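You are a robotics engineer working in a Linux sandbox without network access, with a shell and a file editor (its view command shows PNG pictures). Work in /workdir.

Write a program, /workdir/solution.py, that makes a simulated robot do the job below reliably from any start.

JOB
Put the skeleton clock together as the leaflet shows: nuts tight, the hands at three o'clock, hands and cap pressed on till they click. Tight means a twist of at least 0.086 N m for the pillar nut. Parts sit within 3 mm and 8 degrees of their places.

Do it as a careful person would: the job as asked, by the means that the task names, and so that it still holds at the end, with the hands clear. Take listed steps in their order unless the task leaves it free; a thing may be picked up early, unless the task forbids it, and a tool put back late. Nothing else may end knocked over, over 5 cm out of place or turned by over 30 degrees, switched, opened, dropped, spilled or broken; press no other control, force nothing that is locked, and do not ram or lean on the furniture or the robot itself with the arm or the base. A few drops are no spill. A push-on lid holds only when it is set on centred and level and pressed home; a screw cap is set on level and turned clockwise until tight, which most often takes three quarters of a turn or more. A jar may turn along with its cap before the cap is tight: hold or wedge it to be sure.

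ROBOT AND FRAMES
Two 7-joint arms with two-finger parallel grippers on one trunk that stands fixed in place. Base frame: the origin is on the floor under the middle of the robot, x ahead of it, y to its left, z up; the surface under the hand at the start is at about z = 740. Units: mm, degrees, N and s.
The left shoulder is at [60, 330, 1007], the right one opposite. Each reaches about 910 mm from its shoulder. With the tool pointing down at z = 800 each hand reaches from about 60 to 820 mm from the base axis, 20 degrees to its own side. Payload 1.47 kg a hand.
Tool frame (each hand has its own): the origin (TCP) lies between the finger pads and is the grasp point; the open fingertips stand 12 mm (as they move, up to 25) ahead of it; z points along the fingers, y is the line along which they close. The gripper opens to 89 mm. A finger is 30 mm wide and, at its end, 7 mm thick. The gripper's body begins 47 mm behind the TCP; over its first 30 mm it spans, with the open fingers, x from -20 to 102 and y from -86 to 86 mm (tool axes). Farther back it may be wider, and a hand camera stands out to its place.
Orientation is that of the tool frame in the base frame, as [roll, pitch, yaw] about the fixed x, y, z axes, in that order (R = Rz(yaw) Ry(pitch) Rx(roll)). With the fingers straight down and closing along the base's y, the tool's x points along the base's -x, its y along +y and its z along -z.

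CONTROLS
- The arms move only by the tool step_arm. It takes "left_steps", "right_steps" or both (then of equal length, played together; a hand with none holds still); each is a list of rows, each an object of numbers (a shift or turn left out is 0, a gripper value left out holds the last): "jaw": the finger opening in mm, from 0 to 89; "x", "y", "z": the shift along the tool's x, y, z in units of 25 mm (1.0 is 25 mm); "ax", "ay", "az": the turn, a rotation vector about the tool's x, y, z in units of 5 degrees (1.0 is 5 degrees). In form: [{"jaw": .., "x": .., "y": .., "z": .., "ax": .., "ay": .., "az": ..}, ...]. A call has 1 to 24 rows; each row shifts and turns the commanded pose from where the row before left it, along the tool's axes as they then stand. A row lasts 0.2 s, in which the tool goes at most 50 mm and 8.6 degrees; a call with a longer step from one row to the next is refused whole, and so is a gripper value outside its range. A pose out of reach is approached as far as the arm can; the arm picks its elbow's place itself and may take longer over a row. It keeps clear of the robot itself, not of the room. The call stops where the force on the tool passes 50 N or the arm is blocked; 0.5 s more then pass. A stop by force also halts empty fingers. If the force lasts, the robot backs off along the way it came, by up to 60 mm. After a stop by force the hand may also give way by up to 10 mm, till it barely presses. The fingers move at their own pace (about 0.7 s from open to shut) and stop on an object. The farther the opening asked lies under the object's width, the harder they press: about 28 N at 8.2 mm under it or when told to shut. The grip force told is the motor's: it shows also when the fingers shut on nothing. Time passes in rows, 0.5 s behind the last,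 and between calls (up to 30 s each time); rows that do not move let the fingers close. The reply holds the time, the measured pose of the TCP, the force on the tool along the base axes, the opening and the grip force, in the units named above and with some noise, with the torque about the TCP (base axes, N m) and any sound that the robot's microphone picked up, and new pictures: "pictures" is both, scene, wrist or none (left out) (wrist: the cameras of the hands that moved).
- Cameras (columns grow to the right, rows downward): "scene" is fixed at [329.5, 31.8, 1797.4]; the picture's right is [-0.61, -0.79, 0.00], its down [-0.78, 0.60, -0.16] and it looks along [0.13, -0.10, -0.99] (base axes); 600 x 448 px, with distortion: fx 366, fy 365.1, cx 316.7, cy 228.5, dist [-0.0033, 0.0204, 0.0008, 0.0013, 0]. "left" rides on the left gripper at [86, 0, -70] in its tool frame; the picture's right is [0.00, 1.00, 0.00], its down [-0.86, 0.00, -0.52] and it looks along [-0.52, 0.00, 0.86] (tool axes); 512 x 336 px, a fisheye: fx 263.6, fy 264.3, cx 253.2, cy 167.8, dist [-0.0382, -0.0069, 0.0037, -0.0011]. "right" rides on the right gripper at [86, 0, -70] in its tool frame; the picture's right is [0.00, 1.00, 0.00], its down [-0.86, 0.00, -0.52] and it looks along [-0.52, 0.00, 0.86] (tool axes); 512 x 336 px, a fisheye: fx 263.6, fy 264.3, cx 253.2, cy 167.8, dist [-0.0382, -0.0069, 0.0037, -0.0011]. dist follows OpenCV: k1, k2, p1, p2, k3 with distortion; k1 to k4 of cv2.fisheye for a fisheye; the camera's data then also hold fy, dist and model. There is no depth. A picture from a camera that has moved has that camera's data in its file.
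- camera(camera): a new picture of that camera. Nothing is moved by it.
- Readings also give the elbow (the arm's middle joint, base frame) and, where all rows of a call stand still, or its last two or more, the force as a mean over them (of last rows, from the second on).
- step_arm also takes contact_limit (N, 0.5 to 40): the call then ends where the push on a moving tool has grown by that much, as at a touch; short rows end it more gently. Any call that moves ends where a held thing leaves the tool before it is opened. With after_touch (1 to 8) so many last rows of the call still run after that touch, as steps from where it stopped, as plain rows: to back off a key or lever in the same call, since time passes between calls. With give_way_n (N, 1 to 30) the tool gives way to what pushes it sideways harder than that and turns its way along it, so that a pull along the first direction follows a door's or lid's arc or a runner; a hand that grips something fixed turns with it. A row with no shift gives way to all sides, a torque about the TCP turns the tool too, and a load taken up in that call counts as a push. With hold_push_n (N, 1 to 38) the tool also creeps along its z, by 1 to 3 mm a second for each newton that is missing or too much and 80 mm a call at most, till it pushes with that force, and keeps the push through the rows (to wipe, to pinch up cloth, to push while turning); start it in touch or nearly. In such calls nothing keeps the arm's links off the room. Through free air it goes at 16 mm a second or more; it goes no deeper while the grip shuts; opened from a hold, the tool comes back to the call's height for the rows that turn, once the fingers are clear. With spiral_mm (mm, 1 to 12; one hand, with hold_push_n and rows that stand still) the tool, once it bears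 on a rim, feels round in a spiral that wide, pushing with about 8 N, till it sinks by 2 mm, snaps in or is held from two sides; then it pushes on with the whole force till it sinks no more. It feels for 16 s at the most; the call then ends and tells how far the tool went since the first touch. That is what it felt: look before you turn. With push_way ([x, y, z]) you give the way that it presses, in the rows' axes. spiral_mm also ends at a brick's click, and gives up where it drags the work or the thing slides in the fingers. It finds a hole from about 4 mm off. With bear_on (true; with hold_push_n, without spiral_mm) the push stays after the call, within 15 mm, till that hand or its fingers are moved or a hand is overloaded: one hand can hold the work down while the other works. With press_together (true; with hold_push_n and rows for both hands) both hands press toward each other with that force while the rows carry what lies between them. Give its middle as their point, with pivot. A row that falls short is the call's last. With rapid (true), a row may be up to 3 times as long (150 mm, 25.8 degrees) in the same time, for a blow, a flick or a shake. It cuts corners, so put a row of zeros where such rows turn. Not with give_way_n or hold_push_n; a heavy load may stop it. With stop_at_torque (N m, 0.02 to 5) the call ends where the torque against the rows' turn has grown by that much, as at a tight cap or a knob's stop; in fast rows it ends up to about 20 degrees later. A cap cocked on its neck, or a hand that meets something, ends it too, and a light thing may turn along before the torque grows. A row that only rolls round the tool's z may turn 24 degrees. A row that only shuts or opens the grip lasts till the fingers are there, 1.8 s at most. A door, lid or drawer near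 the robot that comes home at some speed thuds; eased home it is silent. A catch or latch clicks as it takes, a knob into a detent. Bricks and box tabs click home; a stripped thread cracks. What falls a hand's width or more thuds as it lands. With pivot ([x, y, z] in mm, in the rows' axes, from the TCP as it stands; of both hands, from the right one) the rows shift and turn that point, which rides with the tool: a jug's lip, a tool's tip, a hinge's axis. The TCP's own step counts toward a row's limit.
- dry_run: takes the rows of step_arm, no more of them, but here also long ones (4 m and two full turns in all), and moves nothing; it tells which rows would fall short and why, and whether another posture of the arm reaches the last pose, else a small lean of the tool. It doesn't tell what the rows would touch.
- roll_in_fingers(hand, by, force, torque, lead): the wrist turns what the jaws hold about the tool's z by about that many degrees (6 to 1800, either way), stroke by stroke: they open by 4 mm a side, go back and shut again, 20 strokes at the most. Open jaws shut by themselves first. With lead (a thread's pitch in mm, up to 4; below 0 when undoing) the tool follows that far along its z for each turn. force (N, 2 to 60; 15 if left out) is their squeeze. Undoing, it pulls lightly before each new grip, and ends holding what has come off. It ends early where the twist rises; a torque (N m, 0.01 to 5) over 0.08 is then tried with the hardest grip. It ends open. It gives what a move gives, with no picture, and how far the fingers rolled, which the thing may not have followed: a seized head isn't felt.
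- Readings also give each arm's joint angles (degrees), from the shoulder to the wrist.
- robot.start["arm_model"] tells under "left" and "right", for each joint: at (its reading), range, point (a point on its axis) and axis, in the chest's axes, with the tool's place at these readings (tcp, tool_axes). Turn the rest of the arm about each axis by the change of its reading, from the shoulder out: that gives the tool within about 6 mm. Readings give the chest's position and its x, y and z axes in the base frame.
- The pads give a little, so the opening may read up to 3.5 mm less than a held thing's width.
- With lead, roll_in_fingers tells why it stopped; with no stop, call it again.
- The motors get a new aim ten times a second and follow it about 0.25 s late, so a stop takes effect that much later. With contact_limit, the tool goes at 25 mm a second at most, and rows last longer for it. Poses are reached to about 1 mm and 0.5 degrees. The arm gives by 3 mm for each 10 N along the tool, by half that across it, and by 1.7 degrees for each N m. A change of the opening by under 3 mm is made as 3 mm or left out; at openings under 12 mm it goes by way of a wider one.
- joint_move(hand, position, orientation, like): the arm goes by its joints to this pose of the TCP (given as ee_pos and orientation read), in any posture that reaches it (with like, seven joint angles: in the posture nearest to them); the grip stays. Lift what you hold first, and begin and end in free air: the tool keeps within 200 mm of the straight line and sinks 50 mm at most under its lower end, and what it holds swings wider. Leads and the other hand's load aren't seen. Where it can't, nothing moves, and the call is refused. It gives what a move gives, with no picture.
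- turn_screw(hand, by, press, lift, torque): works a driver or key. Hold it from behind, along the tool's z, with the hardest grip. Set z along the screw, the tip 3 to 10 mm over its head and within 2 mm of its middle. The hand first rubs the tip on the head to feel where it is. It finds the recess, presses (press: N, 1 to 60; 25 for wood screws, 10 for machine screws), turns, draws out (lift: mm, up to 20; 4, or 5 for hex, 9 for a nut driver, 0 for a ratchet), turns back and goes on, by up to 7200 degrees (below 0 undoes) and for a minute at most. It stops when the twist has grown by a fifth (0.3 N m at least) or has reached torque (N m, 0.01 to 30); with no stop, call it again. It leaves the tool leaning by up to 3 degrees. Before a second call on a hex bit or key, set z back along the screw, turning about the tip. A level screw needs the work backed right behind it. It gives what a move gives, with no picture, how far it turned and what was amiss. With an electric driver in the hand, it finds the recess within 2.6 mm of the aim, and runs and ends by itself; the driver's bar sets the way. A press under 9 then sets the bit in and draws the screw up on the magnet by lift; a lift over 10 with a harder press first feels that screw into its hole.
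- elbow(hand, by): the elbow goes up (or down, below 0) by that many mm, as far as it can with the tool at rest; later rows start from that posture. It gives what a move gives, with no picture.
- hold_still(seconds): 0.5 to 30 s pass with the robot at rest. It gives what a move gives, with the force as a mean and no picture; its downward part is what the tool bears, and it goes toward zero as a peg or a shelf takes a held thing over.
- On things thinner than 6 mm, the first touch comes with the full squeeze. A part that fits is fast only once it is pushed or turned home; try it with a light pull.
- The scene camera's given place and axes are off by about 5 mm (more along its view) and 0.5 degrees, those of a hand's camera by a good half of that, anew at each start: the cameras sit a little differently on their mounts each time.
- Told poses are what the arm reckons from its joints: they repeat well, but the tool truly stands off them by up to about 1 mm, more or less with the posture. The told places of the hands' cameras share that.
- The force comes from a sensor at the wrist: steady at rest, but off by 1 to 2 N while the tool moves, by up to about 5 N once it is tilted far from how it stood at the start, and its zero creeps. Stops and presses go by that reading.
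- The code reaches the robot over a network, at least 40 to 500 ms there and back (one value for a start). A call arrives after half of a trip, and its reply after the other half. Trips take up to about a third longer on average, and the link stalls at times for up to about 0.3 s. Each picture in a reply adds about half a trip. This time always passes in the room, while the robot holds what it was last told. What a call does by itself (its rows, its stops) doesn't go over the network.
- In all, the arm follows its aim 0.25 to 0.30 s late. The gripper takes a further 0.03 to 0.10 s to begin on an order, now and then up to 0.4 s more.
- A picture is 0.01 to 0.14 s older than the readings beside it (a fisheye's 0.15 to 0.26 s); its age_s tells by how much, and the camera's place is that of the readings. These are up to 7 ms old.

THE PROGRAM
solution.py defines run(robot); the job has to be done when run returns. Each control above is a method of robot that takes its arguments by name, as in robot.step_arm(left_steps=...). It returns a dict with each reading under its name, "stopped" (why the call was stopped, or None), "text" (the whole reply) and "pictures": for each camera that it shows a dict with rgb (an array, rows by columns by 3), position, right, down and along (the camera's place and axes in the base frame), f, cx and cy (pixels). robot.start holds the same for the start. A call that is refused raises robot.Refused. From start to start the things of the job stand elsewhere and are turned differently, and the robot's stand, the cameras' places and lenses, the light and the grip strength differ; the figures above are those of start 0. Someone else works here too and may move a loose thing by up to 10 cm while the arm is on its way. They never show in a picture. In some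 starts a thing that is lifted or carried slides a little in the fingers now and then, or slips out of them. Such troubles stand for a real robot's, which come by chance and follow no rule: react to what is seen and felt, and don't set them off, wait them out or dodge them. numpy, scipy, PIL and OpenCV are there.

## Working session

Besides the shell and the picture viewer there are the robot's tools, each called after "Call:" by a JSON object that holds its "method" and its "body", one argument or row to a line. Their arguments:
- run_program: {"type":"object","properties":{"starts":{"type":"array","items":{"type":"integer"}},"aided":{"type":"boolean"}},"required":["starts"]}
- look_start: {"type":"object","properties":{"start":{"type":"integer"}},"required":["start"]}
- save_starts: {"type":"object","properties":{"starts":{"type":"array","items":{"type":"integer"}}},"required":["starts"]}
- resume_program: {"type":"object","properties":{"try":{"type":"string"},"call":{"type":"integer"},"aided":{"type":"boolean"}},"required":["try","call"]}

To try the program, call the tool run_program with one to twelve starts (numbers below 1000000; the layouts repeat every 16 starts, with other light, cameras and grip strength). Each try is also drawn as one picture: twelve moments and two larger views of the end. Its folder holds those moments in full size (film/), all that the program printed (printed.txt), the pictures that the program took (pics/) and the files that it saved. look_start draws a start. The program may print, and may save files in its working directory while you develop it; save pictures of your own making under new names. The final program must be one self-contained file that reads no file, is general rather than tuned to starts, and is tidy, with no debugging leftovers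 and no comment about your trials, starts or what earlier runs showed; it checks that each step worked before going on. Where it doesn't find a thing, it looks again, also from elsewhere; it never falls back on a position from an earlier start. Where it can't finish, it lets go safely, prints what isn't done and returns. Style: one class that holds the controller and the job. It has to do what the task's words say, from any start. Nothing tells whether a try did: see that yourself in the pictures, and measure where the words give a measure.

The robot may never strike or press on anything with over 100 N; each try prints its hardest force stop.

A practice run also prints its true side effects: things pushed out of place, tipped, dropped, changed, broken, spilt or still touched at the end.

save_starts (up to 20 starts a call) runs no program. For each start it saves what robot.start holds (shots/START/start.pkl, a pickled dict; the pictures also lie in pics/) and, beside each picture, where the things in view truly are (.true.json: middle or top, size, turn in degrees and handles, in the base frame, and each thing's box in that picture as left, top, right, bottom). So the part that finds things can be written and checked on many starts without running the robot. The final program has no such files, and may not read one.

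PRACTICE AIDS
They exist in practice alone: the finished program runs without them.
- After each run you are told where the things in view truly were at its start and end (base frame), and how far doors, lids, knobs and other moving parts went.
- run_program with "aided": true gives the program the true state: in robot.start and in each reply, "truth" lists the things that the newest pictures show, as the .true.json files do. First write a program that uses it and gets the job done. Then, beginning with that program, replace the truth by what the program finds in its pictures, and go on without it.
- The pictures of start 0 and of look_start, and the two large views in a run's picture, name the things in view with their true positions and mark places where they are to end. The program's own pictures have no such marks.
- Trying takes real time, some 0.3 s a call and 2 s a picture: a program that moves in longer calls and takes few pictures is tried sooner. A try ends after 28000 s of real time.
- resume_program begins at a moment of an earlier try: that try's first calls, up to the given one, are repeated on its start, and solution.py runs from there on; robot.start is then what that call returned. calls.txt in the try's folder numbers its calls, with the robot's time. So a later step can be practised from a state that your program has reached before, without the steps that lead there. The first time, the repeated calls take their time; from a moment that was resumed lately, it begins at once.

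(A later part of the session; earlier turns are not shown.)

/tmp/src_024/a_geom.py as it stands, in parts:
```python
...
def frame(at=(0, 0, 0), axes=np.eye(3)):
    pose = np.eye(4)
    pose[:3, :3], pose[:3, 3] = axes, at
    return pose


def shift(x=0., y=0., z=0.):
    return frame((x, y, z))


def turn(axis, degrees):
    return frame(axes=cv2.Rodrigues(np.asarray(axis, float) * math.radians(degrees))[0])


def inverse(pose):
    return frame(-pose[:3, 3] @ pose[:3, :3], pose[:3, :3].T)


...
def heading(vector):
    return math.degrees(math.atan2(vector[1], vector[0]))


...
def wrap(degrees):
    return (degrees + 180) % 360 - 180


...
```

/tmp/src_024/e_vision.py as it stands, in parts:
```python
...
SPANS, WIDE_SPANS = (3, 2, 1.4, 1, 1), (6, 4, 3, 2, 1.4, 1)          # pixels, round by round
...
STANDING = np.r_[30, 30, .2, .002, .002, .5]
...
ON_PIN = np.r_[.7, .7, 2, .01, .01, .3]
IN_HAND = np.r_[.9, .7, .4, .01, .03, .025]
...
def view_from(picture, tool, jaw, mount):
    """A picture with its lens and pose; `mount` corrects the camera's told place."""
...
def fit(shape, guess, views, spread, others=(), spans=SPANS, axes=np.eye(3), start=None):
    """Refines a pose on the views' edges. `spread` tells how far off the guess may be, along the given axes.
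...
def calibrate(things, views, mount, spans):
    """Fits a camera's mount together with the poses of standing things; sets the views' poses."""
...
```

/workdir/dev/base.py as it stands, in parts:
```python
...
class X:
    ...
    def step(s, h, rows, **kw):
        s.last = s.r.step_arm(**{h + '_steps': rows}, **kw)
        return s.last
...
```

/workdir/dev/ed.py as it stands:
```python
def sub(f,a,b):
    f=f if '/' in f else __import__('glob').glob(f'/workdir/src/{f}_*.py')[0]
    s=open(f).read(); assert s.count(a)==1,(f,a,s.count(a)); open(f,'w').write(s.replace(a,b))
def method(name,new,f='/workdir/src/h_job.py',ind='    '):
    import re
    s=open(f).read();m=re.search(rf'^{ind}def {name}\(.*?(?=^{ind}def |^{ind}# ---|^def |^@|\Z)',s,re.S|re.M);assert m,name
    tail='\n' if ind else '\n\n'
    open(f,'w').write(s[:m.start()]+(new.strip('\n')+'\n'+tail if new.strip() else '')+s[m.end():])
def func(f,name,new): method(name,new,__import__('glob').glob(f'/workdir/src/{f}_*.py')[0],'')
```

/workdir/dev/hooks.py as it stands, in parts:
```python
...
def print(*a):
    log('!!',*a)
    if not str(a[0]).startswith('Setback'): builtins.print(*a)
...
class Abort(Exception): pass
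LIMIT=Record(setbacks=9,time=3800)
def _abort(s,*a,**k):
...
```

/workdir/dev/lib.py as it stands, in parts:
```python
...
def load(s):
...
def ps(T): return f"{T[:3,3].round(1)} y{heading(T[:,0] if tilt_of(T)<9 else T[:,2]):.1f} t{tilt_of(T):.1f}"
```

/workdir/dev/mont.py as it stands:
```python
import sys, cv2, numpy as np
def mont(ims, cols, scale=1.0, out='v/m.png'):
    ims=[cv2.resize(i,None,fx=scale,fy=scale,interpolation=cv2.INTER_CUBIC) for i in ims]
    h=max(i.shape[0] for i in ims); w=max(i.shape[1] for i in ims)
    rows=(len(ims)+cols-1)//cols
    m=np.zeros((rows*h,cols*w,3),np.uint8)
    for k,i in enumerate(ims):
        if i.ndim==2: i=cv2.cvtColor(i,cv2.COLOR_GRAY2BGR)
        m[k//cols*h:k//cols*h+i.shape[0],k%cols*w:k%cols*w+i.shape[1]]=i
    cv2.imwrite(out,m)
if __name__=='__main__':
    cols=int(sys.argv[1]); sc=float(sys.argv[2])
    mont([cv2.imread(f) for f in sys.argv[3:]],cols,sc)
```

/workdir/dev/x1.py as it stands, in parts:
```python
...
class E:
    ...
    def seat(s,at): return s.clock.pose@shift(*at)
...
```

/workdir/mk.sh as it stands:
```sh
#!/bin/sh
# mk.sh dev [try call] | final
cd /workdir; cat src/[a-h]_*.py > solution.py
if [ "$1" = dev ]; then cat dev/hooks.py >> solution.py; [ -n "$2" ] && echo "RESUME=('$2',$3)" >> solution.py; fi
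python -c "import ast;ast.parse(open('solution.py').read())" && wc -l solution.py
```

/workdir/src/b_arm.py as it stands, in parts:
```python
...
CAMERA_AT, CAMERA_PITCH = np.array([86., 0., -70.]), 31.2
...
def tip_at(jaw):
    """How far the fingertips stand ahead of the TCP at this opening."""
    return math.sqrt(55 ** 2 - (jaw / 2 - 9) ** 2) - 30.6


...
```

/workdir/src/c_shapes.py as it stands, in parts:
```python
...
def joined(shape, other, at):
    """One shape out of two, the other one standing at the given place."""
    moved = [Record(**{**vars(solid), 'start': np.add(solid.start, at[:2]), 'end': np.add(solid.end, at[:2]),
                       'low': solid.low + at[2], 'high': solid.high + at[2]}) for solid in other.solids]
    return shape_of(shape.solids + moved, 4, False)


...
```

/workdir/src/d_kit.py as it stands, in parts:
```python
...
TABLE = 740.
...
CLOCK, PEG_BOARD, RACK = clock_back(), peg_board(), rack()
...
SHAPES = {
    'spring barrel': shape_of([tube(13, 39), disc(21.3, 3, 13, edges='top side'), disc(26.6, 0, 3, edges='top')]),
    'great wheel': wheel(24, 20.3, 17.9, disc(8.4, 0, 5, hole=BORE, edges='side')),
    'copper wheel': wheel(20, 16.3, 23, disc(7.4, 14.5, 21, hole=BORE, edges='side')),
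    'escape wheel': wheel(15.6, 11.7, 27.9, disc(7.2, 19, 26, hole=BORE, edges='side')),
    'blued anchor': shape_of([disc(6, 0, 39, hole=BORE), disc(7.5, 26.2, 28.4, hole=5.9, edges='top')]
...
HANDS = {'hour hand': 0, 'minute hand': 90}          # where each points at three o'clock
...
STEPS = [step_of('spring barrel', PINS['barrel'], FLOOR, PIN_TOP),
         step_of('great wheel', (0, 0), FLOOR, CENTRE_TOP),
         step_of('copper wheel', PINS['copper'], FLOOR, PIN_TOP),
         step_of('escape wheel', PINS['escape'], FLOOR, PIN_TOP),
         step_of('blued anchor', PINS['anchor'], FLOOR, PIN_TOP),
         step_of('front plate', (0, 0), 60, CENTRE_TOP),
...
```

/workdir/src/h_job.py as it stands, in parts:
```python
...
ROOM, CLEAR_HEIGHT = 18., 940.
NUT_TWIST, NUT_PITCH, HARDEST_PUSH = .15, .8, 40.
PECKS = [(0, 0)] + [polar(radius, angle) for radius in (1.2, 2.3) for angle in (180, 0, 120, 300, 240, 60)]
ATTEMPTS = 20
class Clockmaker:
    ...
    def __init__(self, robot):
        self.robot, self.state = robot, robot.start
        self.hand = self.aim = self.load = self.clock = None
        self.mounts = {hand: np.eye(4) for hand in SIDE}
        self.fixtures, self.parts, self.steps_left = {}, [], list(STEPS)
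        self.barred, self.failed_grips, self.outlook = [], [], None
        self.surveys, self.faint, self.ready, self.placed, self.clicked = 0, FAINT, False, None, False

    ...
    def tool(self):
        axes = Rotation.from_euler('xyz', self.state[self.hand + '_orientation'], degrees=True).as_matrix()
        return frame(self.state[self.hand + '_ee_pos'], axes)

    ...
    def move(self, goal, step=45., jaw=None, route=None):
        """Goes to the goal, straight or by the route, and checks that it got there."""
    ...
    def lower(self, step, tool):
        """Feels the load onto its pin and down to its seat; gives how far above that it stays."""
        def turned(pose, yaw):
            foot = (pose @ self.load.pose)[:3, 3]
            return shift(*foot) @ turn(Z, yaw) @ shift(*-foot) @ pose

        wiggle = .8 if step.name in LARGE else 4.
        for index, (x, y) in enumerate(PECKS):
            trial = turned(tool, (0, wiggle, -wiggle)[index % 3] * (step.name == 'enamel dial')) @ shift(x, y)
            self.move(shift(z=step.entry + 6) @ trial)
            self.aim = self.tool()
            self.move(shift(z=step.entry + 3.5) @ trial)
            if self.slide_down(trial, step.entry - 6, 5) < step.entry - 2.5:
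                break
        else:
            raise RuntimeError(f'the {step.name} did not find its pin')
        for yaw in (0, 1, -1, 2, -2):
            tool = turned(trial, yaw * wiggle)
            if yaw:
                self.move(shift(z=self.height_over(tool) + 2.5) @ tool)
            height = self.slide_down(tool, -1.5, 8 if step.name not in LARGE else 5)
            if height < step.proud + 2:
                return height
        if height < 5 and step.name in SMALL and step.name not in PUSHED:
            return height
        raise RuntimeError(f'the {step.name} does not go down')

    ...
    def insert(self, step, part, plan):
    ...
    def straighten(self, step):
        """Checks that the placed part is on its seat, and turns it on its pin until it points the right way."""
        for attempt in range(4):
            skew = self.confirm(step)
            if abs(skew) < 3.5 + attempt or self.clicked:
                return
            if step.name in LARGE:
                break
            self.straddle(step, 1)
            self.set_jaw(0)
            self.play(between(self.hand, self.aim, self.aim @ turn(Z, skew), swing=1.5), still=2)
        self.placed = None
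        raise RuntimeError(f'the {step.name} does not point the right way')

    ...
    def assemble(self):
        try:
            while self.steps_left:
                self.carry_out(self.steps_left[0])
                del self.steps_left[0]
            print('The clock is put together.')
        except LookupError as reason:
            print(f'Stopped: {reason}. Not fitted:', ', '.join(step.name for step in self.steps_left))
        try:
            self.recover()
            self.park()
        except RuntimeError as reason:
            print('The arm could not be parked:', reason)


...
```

View /workdir/v/h110.png

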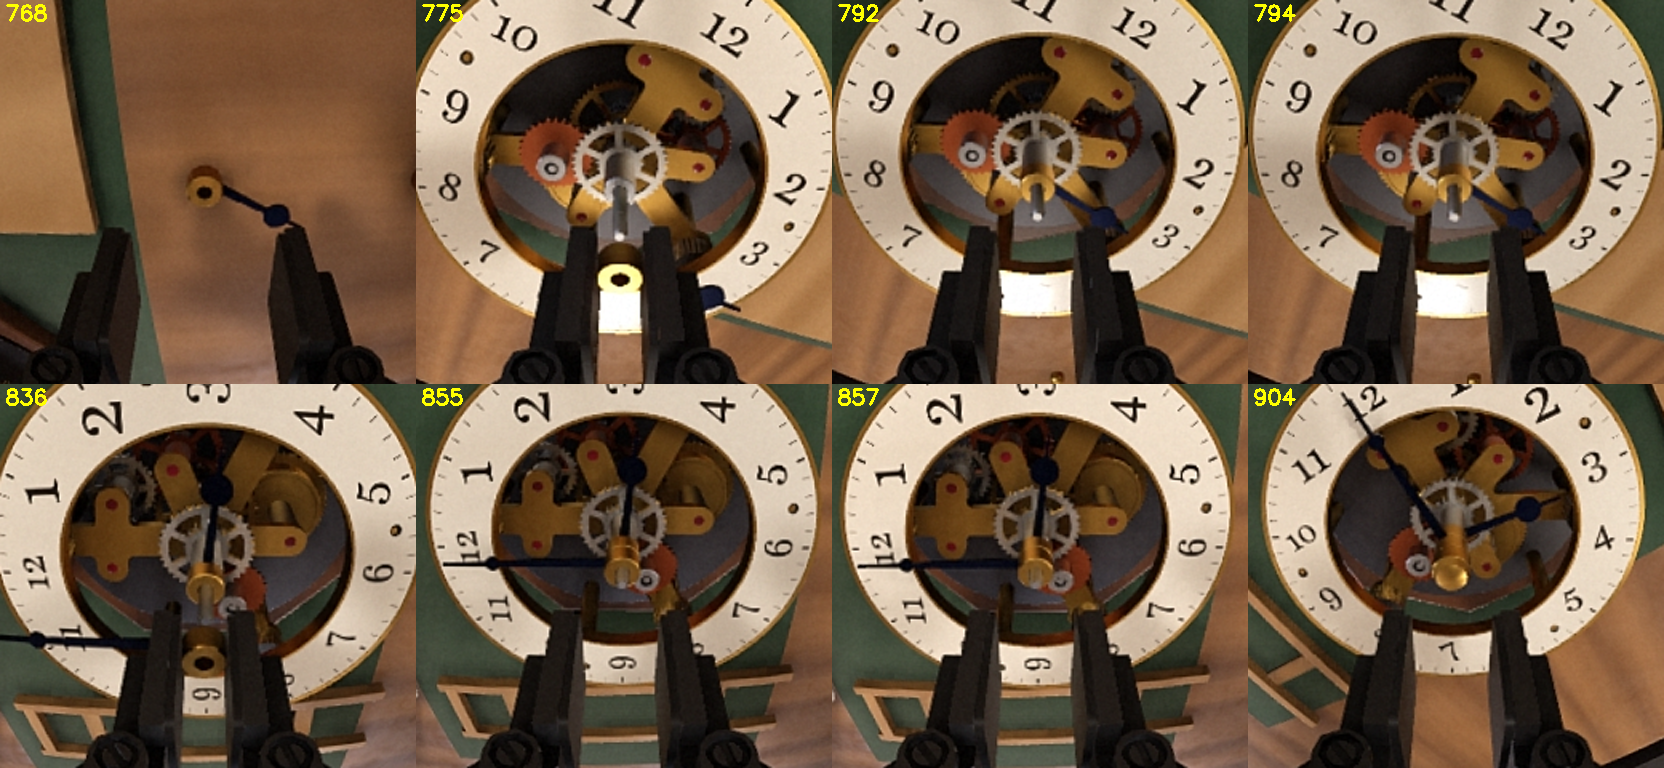

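```bash
cd /workdir/dev && cat >> lib.py <<'EOF'
def finalview(run,n,jaw=89,mount=np.eye(4)):
    f=glob.glob(f'/workdir/runs/{run}/pics/{n:03d}_[lr]*.json')[0];p=json.load(open(f));p['rgb']=cv2.imread(f[:-4]+'png')[...,::-1].copy()
    told=frame(p['position'],Rotation.from_matrix(np.c_[p['right'],p['down'],p['along']]).as_matrix())
    cam=shift(*CAMERA_AT)@turn(Y,-CAMERA_PITCH)@turn(Z,90)
    v=view_from(p,told@inverse(cam),jaw,mount);v.p=p;v.call=n;v.hand=f.split('_')[-1][:-5];return v
def finalnums(run): return sorted(int(f.split('/')[-1].split('_')[0]) for f in glob.glob(f'/workdir/runs/{run}/pics/*_[lr]*.json'))
EOF
export OMP_NUM_THREADS=1 && python - <<'EOF'
from lib import *
run='025_start110';N=finalnums(run)
A=[finalview(run,n) for n in N[1:45]]
clock=Record(shape=CLOCK,pose=shift(598,58,TABLE)@turn(Z,-93))
W=[v for v in A if v.hand=='left' and np.linalg.norm(v.told[:3,3]-clock.pose[:3,3])<360]
print([v.call for v in W])
pose,m=calibrate([clock],W,np.eye(4),(6,4,3,2,2,1.4,1.4,1,1));print(ps(pose[0]),m[:3,3])
sh=CLOCK
for st in STEPS[:12]: sh=joined(sh,SHAPES[st.name],st.seat[:3,3])
H=SHAPES['hour hand']
v=finalview(run,768,39,m);print('tool',ps(v.tool),heading(v.tool[:,0]))
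best=max((fit(H,shift(*v.tool[:2,3],TABLE)@turn(Z,y),[v],STANDING,(),WIDE_SPANS) for y in range(0,360,6)),key=merit_of);print(768,ps(best.pose),best.share,'rel',wrap(heading(best.pose[:,0])-heading(v.tool[:,0])))
rel=wrap(heading(best.pose[:,0])-heading(v.tool[:,0]))
v=finalview(run,775,13,m);print('tool',ps(v.tool),heading(v.tool[:,0]))
c=fit(sh,pose[0],[v],STANDING);print('clock',ps(c.pose),c.share)
for d in range(-12,13,3):
    g=shift(*v.tool[:2,3],v.tool[2,3]-3-tip_at(13.4))@turn(Z,heading(v.tool[:,0])+rel+d)
    r=fit(H,g,[v],IN_HAND,axes=v.tool[:3,:3]);print(d,ps(r.pose),round(r.share,2),round(r.length),'rel',round(wrap(heading(r.pose[:,0])-heading(v.tool[:,0])),1))
for n in (792,794,836,855,904):
    v=finalview(run,n,21,m);c=fit(sh,pose[0],[v],STANDING)
    r=max((fit(H,c.pose@shift(z=90)@turn(Z,y),[v],ON_PIN) for y in (0,4,-4,8,-8)),key=merit_of);print(n,'tool',round(heading(v.tool[:,0]),1),'clock',ps(c.pose),ps(r.pose),round(r.share,2))
EOF
awk '$1>=705 && $1<=740' ../runs/025_start110/calls.txt | tr '\n' ';'
```

```text
[39, 41, 44, 47, 52, 54, 60, 62, 65, 67, 70, 72]
[597.2  57.5 740.4] y-93.3 t0.2 [ 0.28 -2.09  3.68]
tool [439.5 -95.5 811.8] y-67.7 t179.7 -92.2541755070987
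768 [439.9 -95.4 740. ] y149.0 t0.0 0.663188547534218 rel -118.78221983868377
tool [596.9  58.  892. ] y80.6 t179.8 27.284414381195273
clock [597.3  58.3 740.2] y-93.0 t0.1 0.5701284680429194
-12 [596.2  57.8 864.6] y-103.7 t0.2 0.67 150 rel -131.0
-9 [596.3  57.8 864.6] y-99.5 t1.2 0.63 161 rel -126.8
-6 [596.4  57.9 864.6] y-96.0 t1.5 0.68 178 rel -123.3
-3 [596.4  57.9 864.6] y-93.2 t0.9 0.75 185 rel -120.5
0 [596.2  57.9 864.5] y-91.9 t1.0 0.65 198 rel -119.2
3 [596.1  57.8 864.5] y-90.6 t0.5 0.64 203 rel -117.9
6 [596.3  57.8 864.5] y-86.1 t0.9 0.51 203 rel -113.3
9 [596.3  57.8 864.6] y-82.5 t0.7 0.49 224 rel -109.8
12 [596.2  57.8 864.5] y-79.5 t1.1 0.47 221 rel -106.8
792 tool 27.1 clock [597.3  58.4 740.2] y-93.0 t0.1 [596.9  58.4 829.4] y-98.4 t0.1 0.59
794 tool 27.1 clock [597.4  58.3 740.2] y-93.1 t0.1 [597.2  58.4 829.5] y-98.2 t0.1 0.57
836 tool -92.9 clock [596.9  57.7 740.3] y-92.7 t0.2 [597.3  57.5 830.3] y-99.1 t0.2 0.62
855 tool -92.7 clock [596.7  57.7 740.3] y-93.1 t0.1 [596.9  57.4 831.8] y-98.6 t0.1 0.55
904 tool -32.7 clock [596.7  58.6 740. ] y-92.7 t0.2 [597.4  58.4 829.4] y-98.1 t0.2 0.53
705 1984.1 s step_arm;706 1985.4 s step_arm;707 1989.5 s step_arm;708 1990.8 s step_arm;709 1992.6 s step_arm;710 1994.4 s step_arm;711 1998.8 s step_arm;712 1999.9 s step_arm;713 2001.5 s step_arm;714 2002.7 s step_arm;715 2005.5 s step_arm;716 2007.0 s step_arm;717 2008.1 s step_arm;718 2009.8 s step_arm;719 2011.2 s step_arm;720 2014.9 s step_arm;721 2016.2 s step_arm;722 2017.7 s step_arm;723 2019.0 s step_arm;724 2020.3 s step_arm;725 2021.7 s step_arm;726 2023.0 s step_arm;727 2025.1 s step_arm;728 2026.9 s step_arm;729 2028.0 s step_arm;730 2029.7 s step_arm;731 2030.8 s step_arm;732 2032.4 s step_arm;733 2035.2 s step_arm;734 2036.3 s step_arm;735 2037.5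 s step_arm;736 2039.4 s step_arm;737 2040.5 s step_arm;738 2041.7 s step_arm;739 2046.8 s step_arm;740 2047.9 s step_arm;
```

```bash
cd /workdir && cat > /tmp/e1.py <<'EOF'
import sys; sys.path.insert(0,'dev')
from ed import *
sub('h',"""            if height < step.proud + 2:
                return height
""","""            if height < step.proud + 2:
                if yaw and step.name in HANDS:
                    self.move(shift(z=height + 1) @ trial)
                return height
""")
sub('h','''        """Feels the load onto its pin and down to its seat; gives how far above that it stays."""''',
'''        """Feels the load onto its pin and down to its seat, wiggling it if it sticks; gives its height over that."""''')
sub('h',"""            if abs(skew) < 3.5 + attempt or self.clicked:
                return
""","""            self.askew[step.name] = abs(skew) > MOST_SKEW
            if abs(skew) < 3.5 + attempt or self.clicked:
                return
""")
sub('h',"""        self.barred, self.failed_grips, self.outlook = [], [], None
""","""        self.barred, self.failed_grips, self.outlook, self.askew = [], [], None, {}
""")
sub('h',"""NUT_TWIST, NUT_PITCH, HARDEST_PUSH = .15, .8, 40.
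""","""NUT_TWIST, NUT_PITCH, HARDEST_PUSH, MOST_SKEW = .15, .8, 40., 8.
""")
sub('h',"""            print('The clock is put together.')
""","""            askew = ' and '.join(name for name, is_askew in self.askew.items() if is_askew)
            print(f'All parts are on, but not pointing the right way: {askew}.' if askew else 'The clock is put together.')
""")
EOF
python /tmp/e1.py; awk 'length>120{print FILENAME":"FNR": "length}' src/*.py; grep -n "askew" src/h_job.py
export OMP_NUM_THREADS=1 && python - <<'EOF'
import cv2,glob,numpy as np
ims=[]
for s in range(100,112):
    f=sorted(glob.glob(f'/workdir/runs/025_start{s}/pics/*_[lr]*.png'),key=lambda f:int(f.split('/')[-1].split('_')[0]))[-1]
    im=cv2.imread(f)[40:260,136:376];im=cv2.resize(im,None,fx=1.6,fy=1.6,interpolation=cv2.INTER_CUBIC);cv2.putText(im,str(s),(5,20),0,.7,(0,255,255),2);ims.append(im)
cv2.imwrite('/workdir/v/ends.png',np.vstack([np.hstack(ims[i:i+4]) for i in (0,4,8)]))
EOF
```

```text
src/h_job.py:874: 123
25:        self.barred, self.failed_grips, self.outlook, self.askew = [], [], None, {}
740:            self.askew[step.name] = abs(skew) > MOST_SKEW
873:            askew = ' and '.join(name for name, is_askew in self.askew.items() if is_askew)
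874:            print(f'All parts are on, but not pointing the right way: {askew}.' if askew else 'The clock is put together.')
```

View /workdir/v/ends.png

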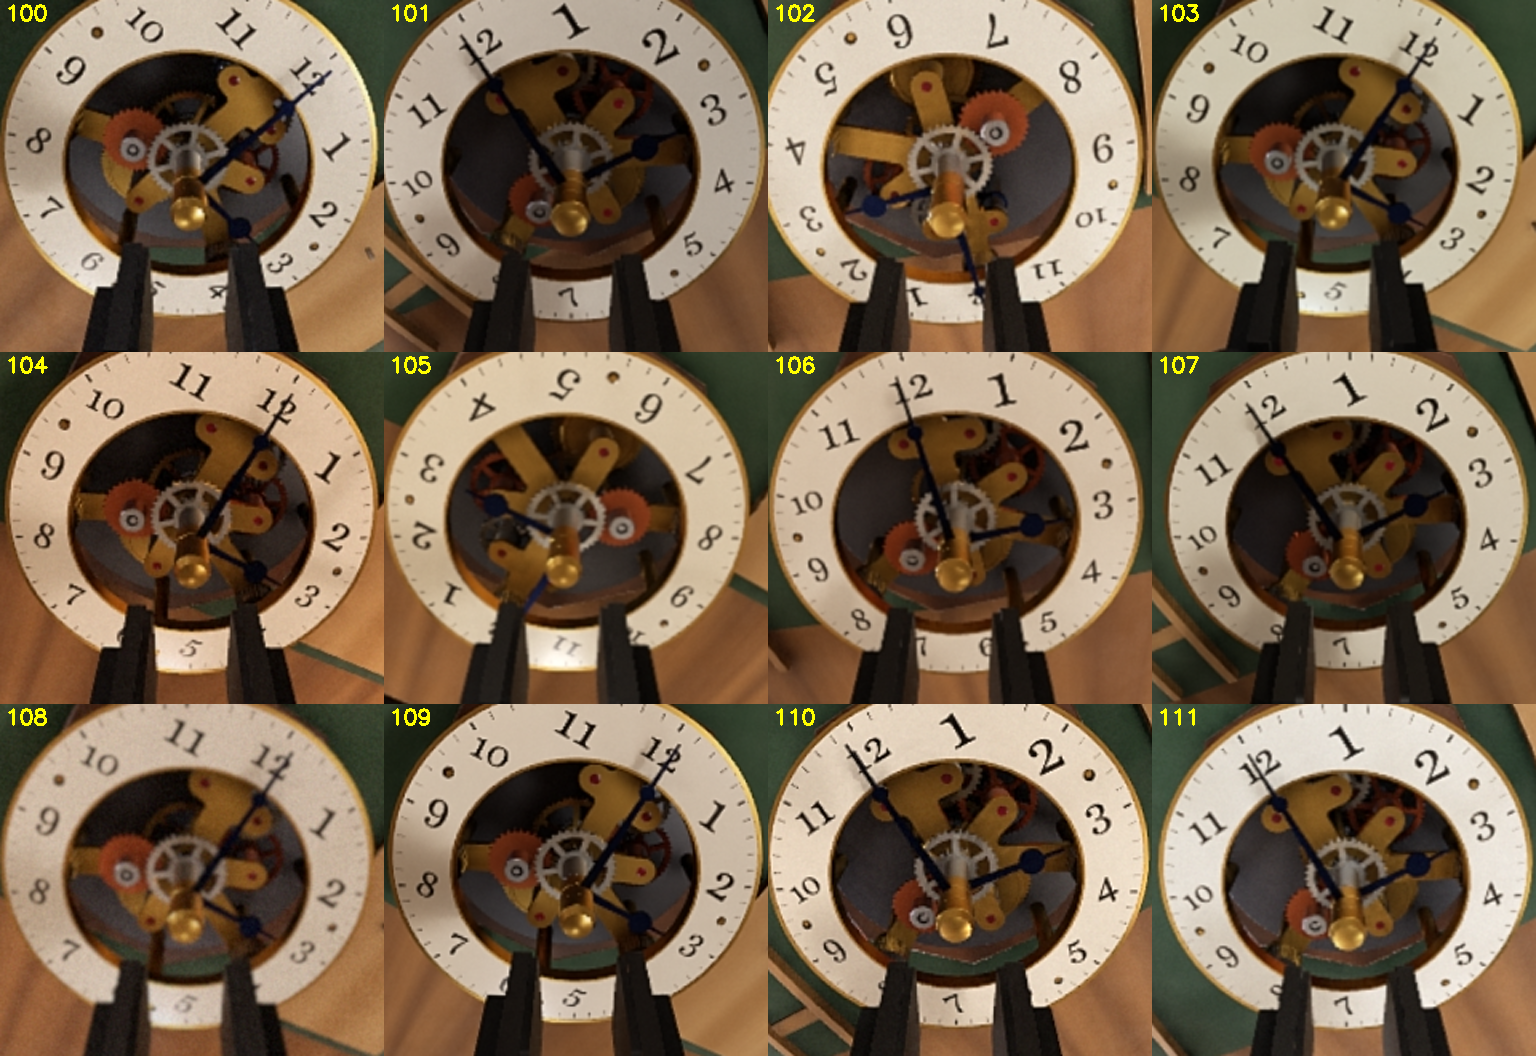

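```bash
cd /workdir && python - <<'EOF'
import sys; sys.path.insert(0,'dev')
from ed import *
sub('h',"""            askew = ' and '.join(name for name, is_askew in self.askew.items() if is_askew)
            print(f'All parts are on, but not pointing the right way: {askew}.' if askew else 'The clock is put together.')
""","""            askew = ', '.join(name for name, is_askew in self.askew.items() if is_askew)
            print(f'Not done: all parts are on, but askew: {askew}.' if askew else 'The clock is put together.')
""")
sub('/workdir/dev/hooks.py',"LIMIT=Record(setbacks=9,time=3800)","LIMIT=Record(setbacks=16,time=5200)")
EOF
./mk.sh dev
```

```text
2102 solution.py
```

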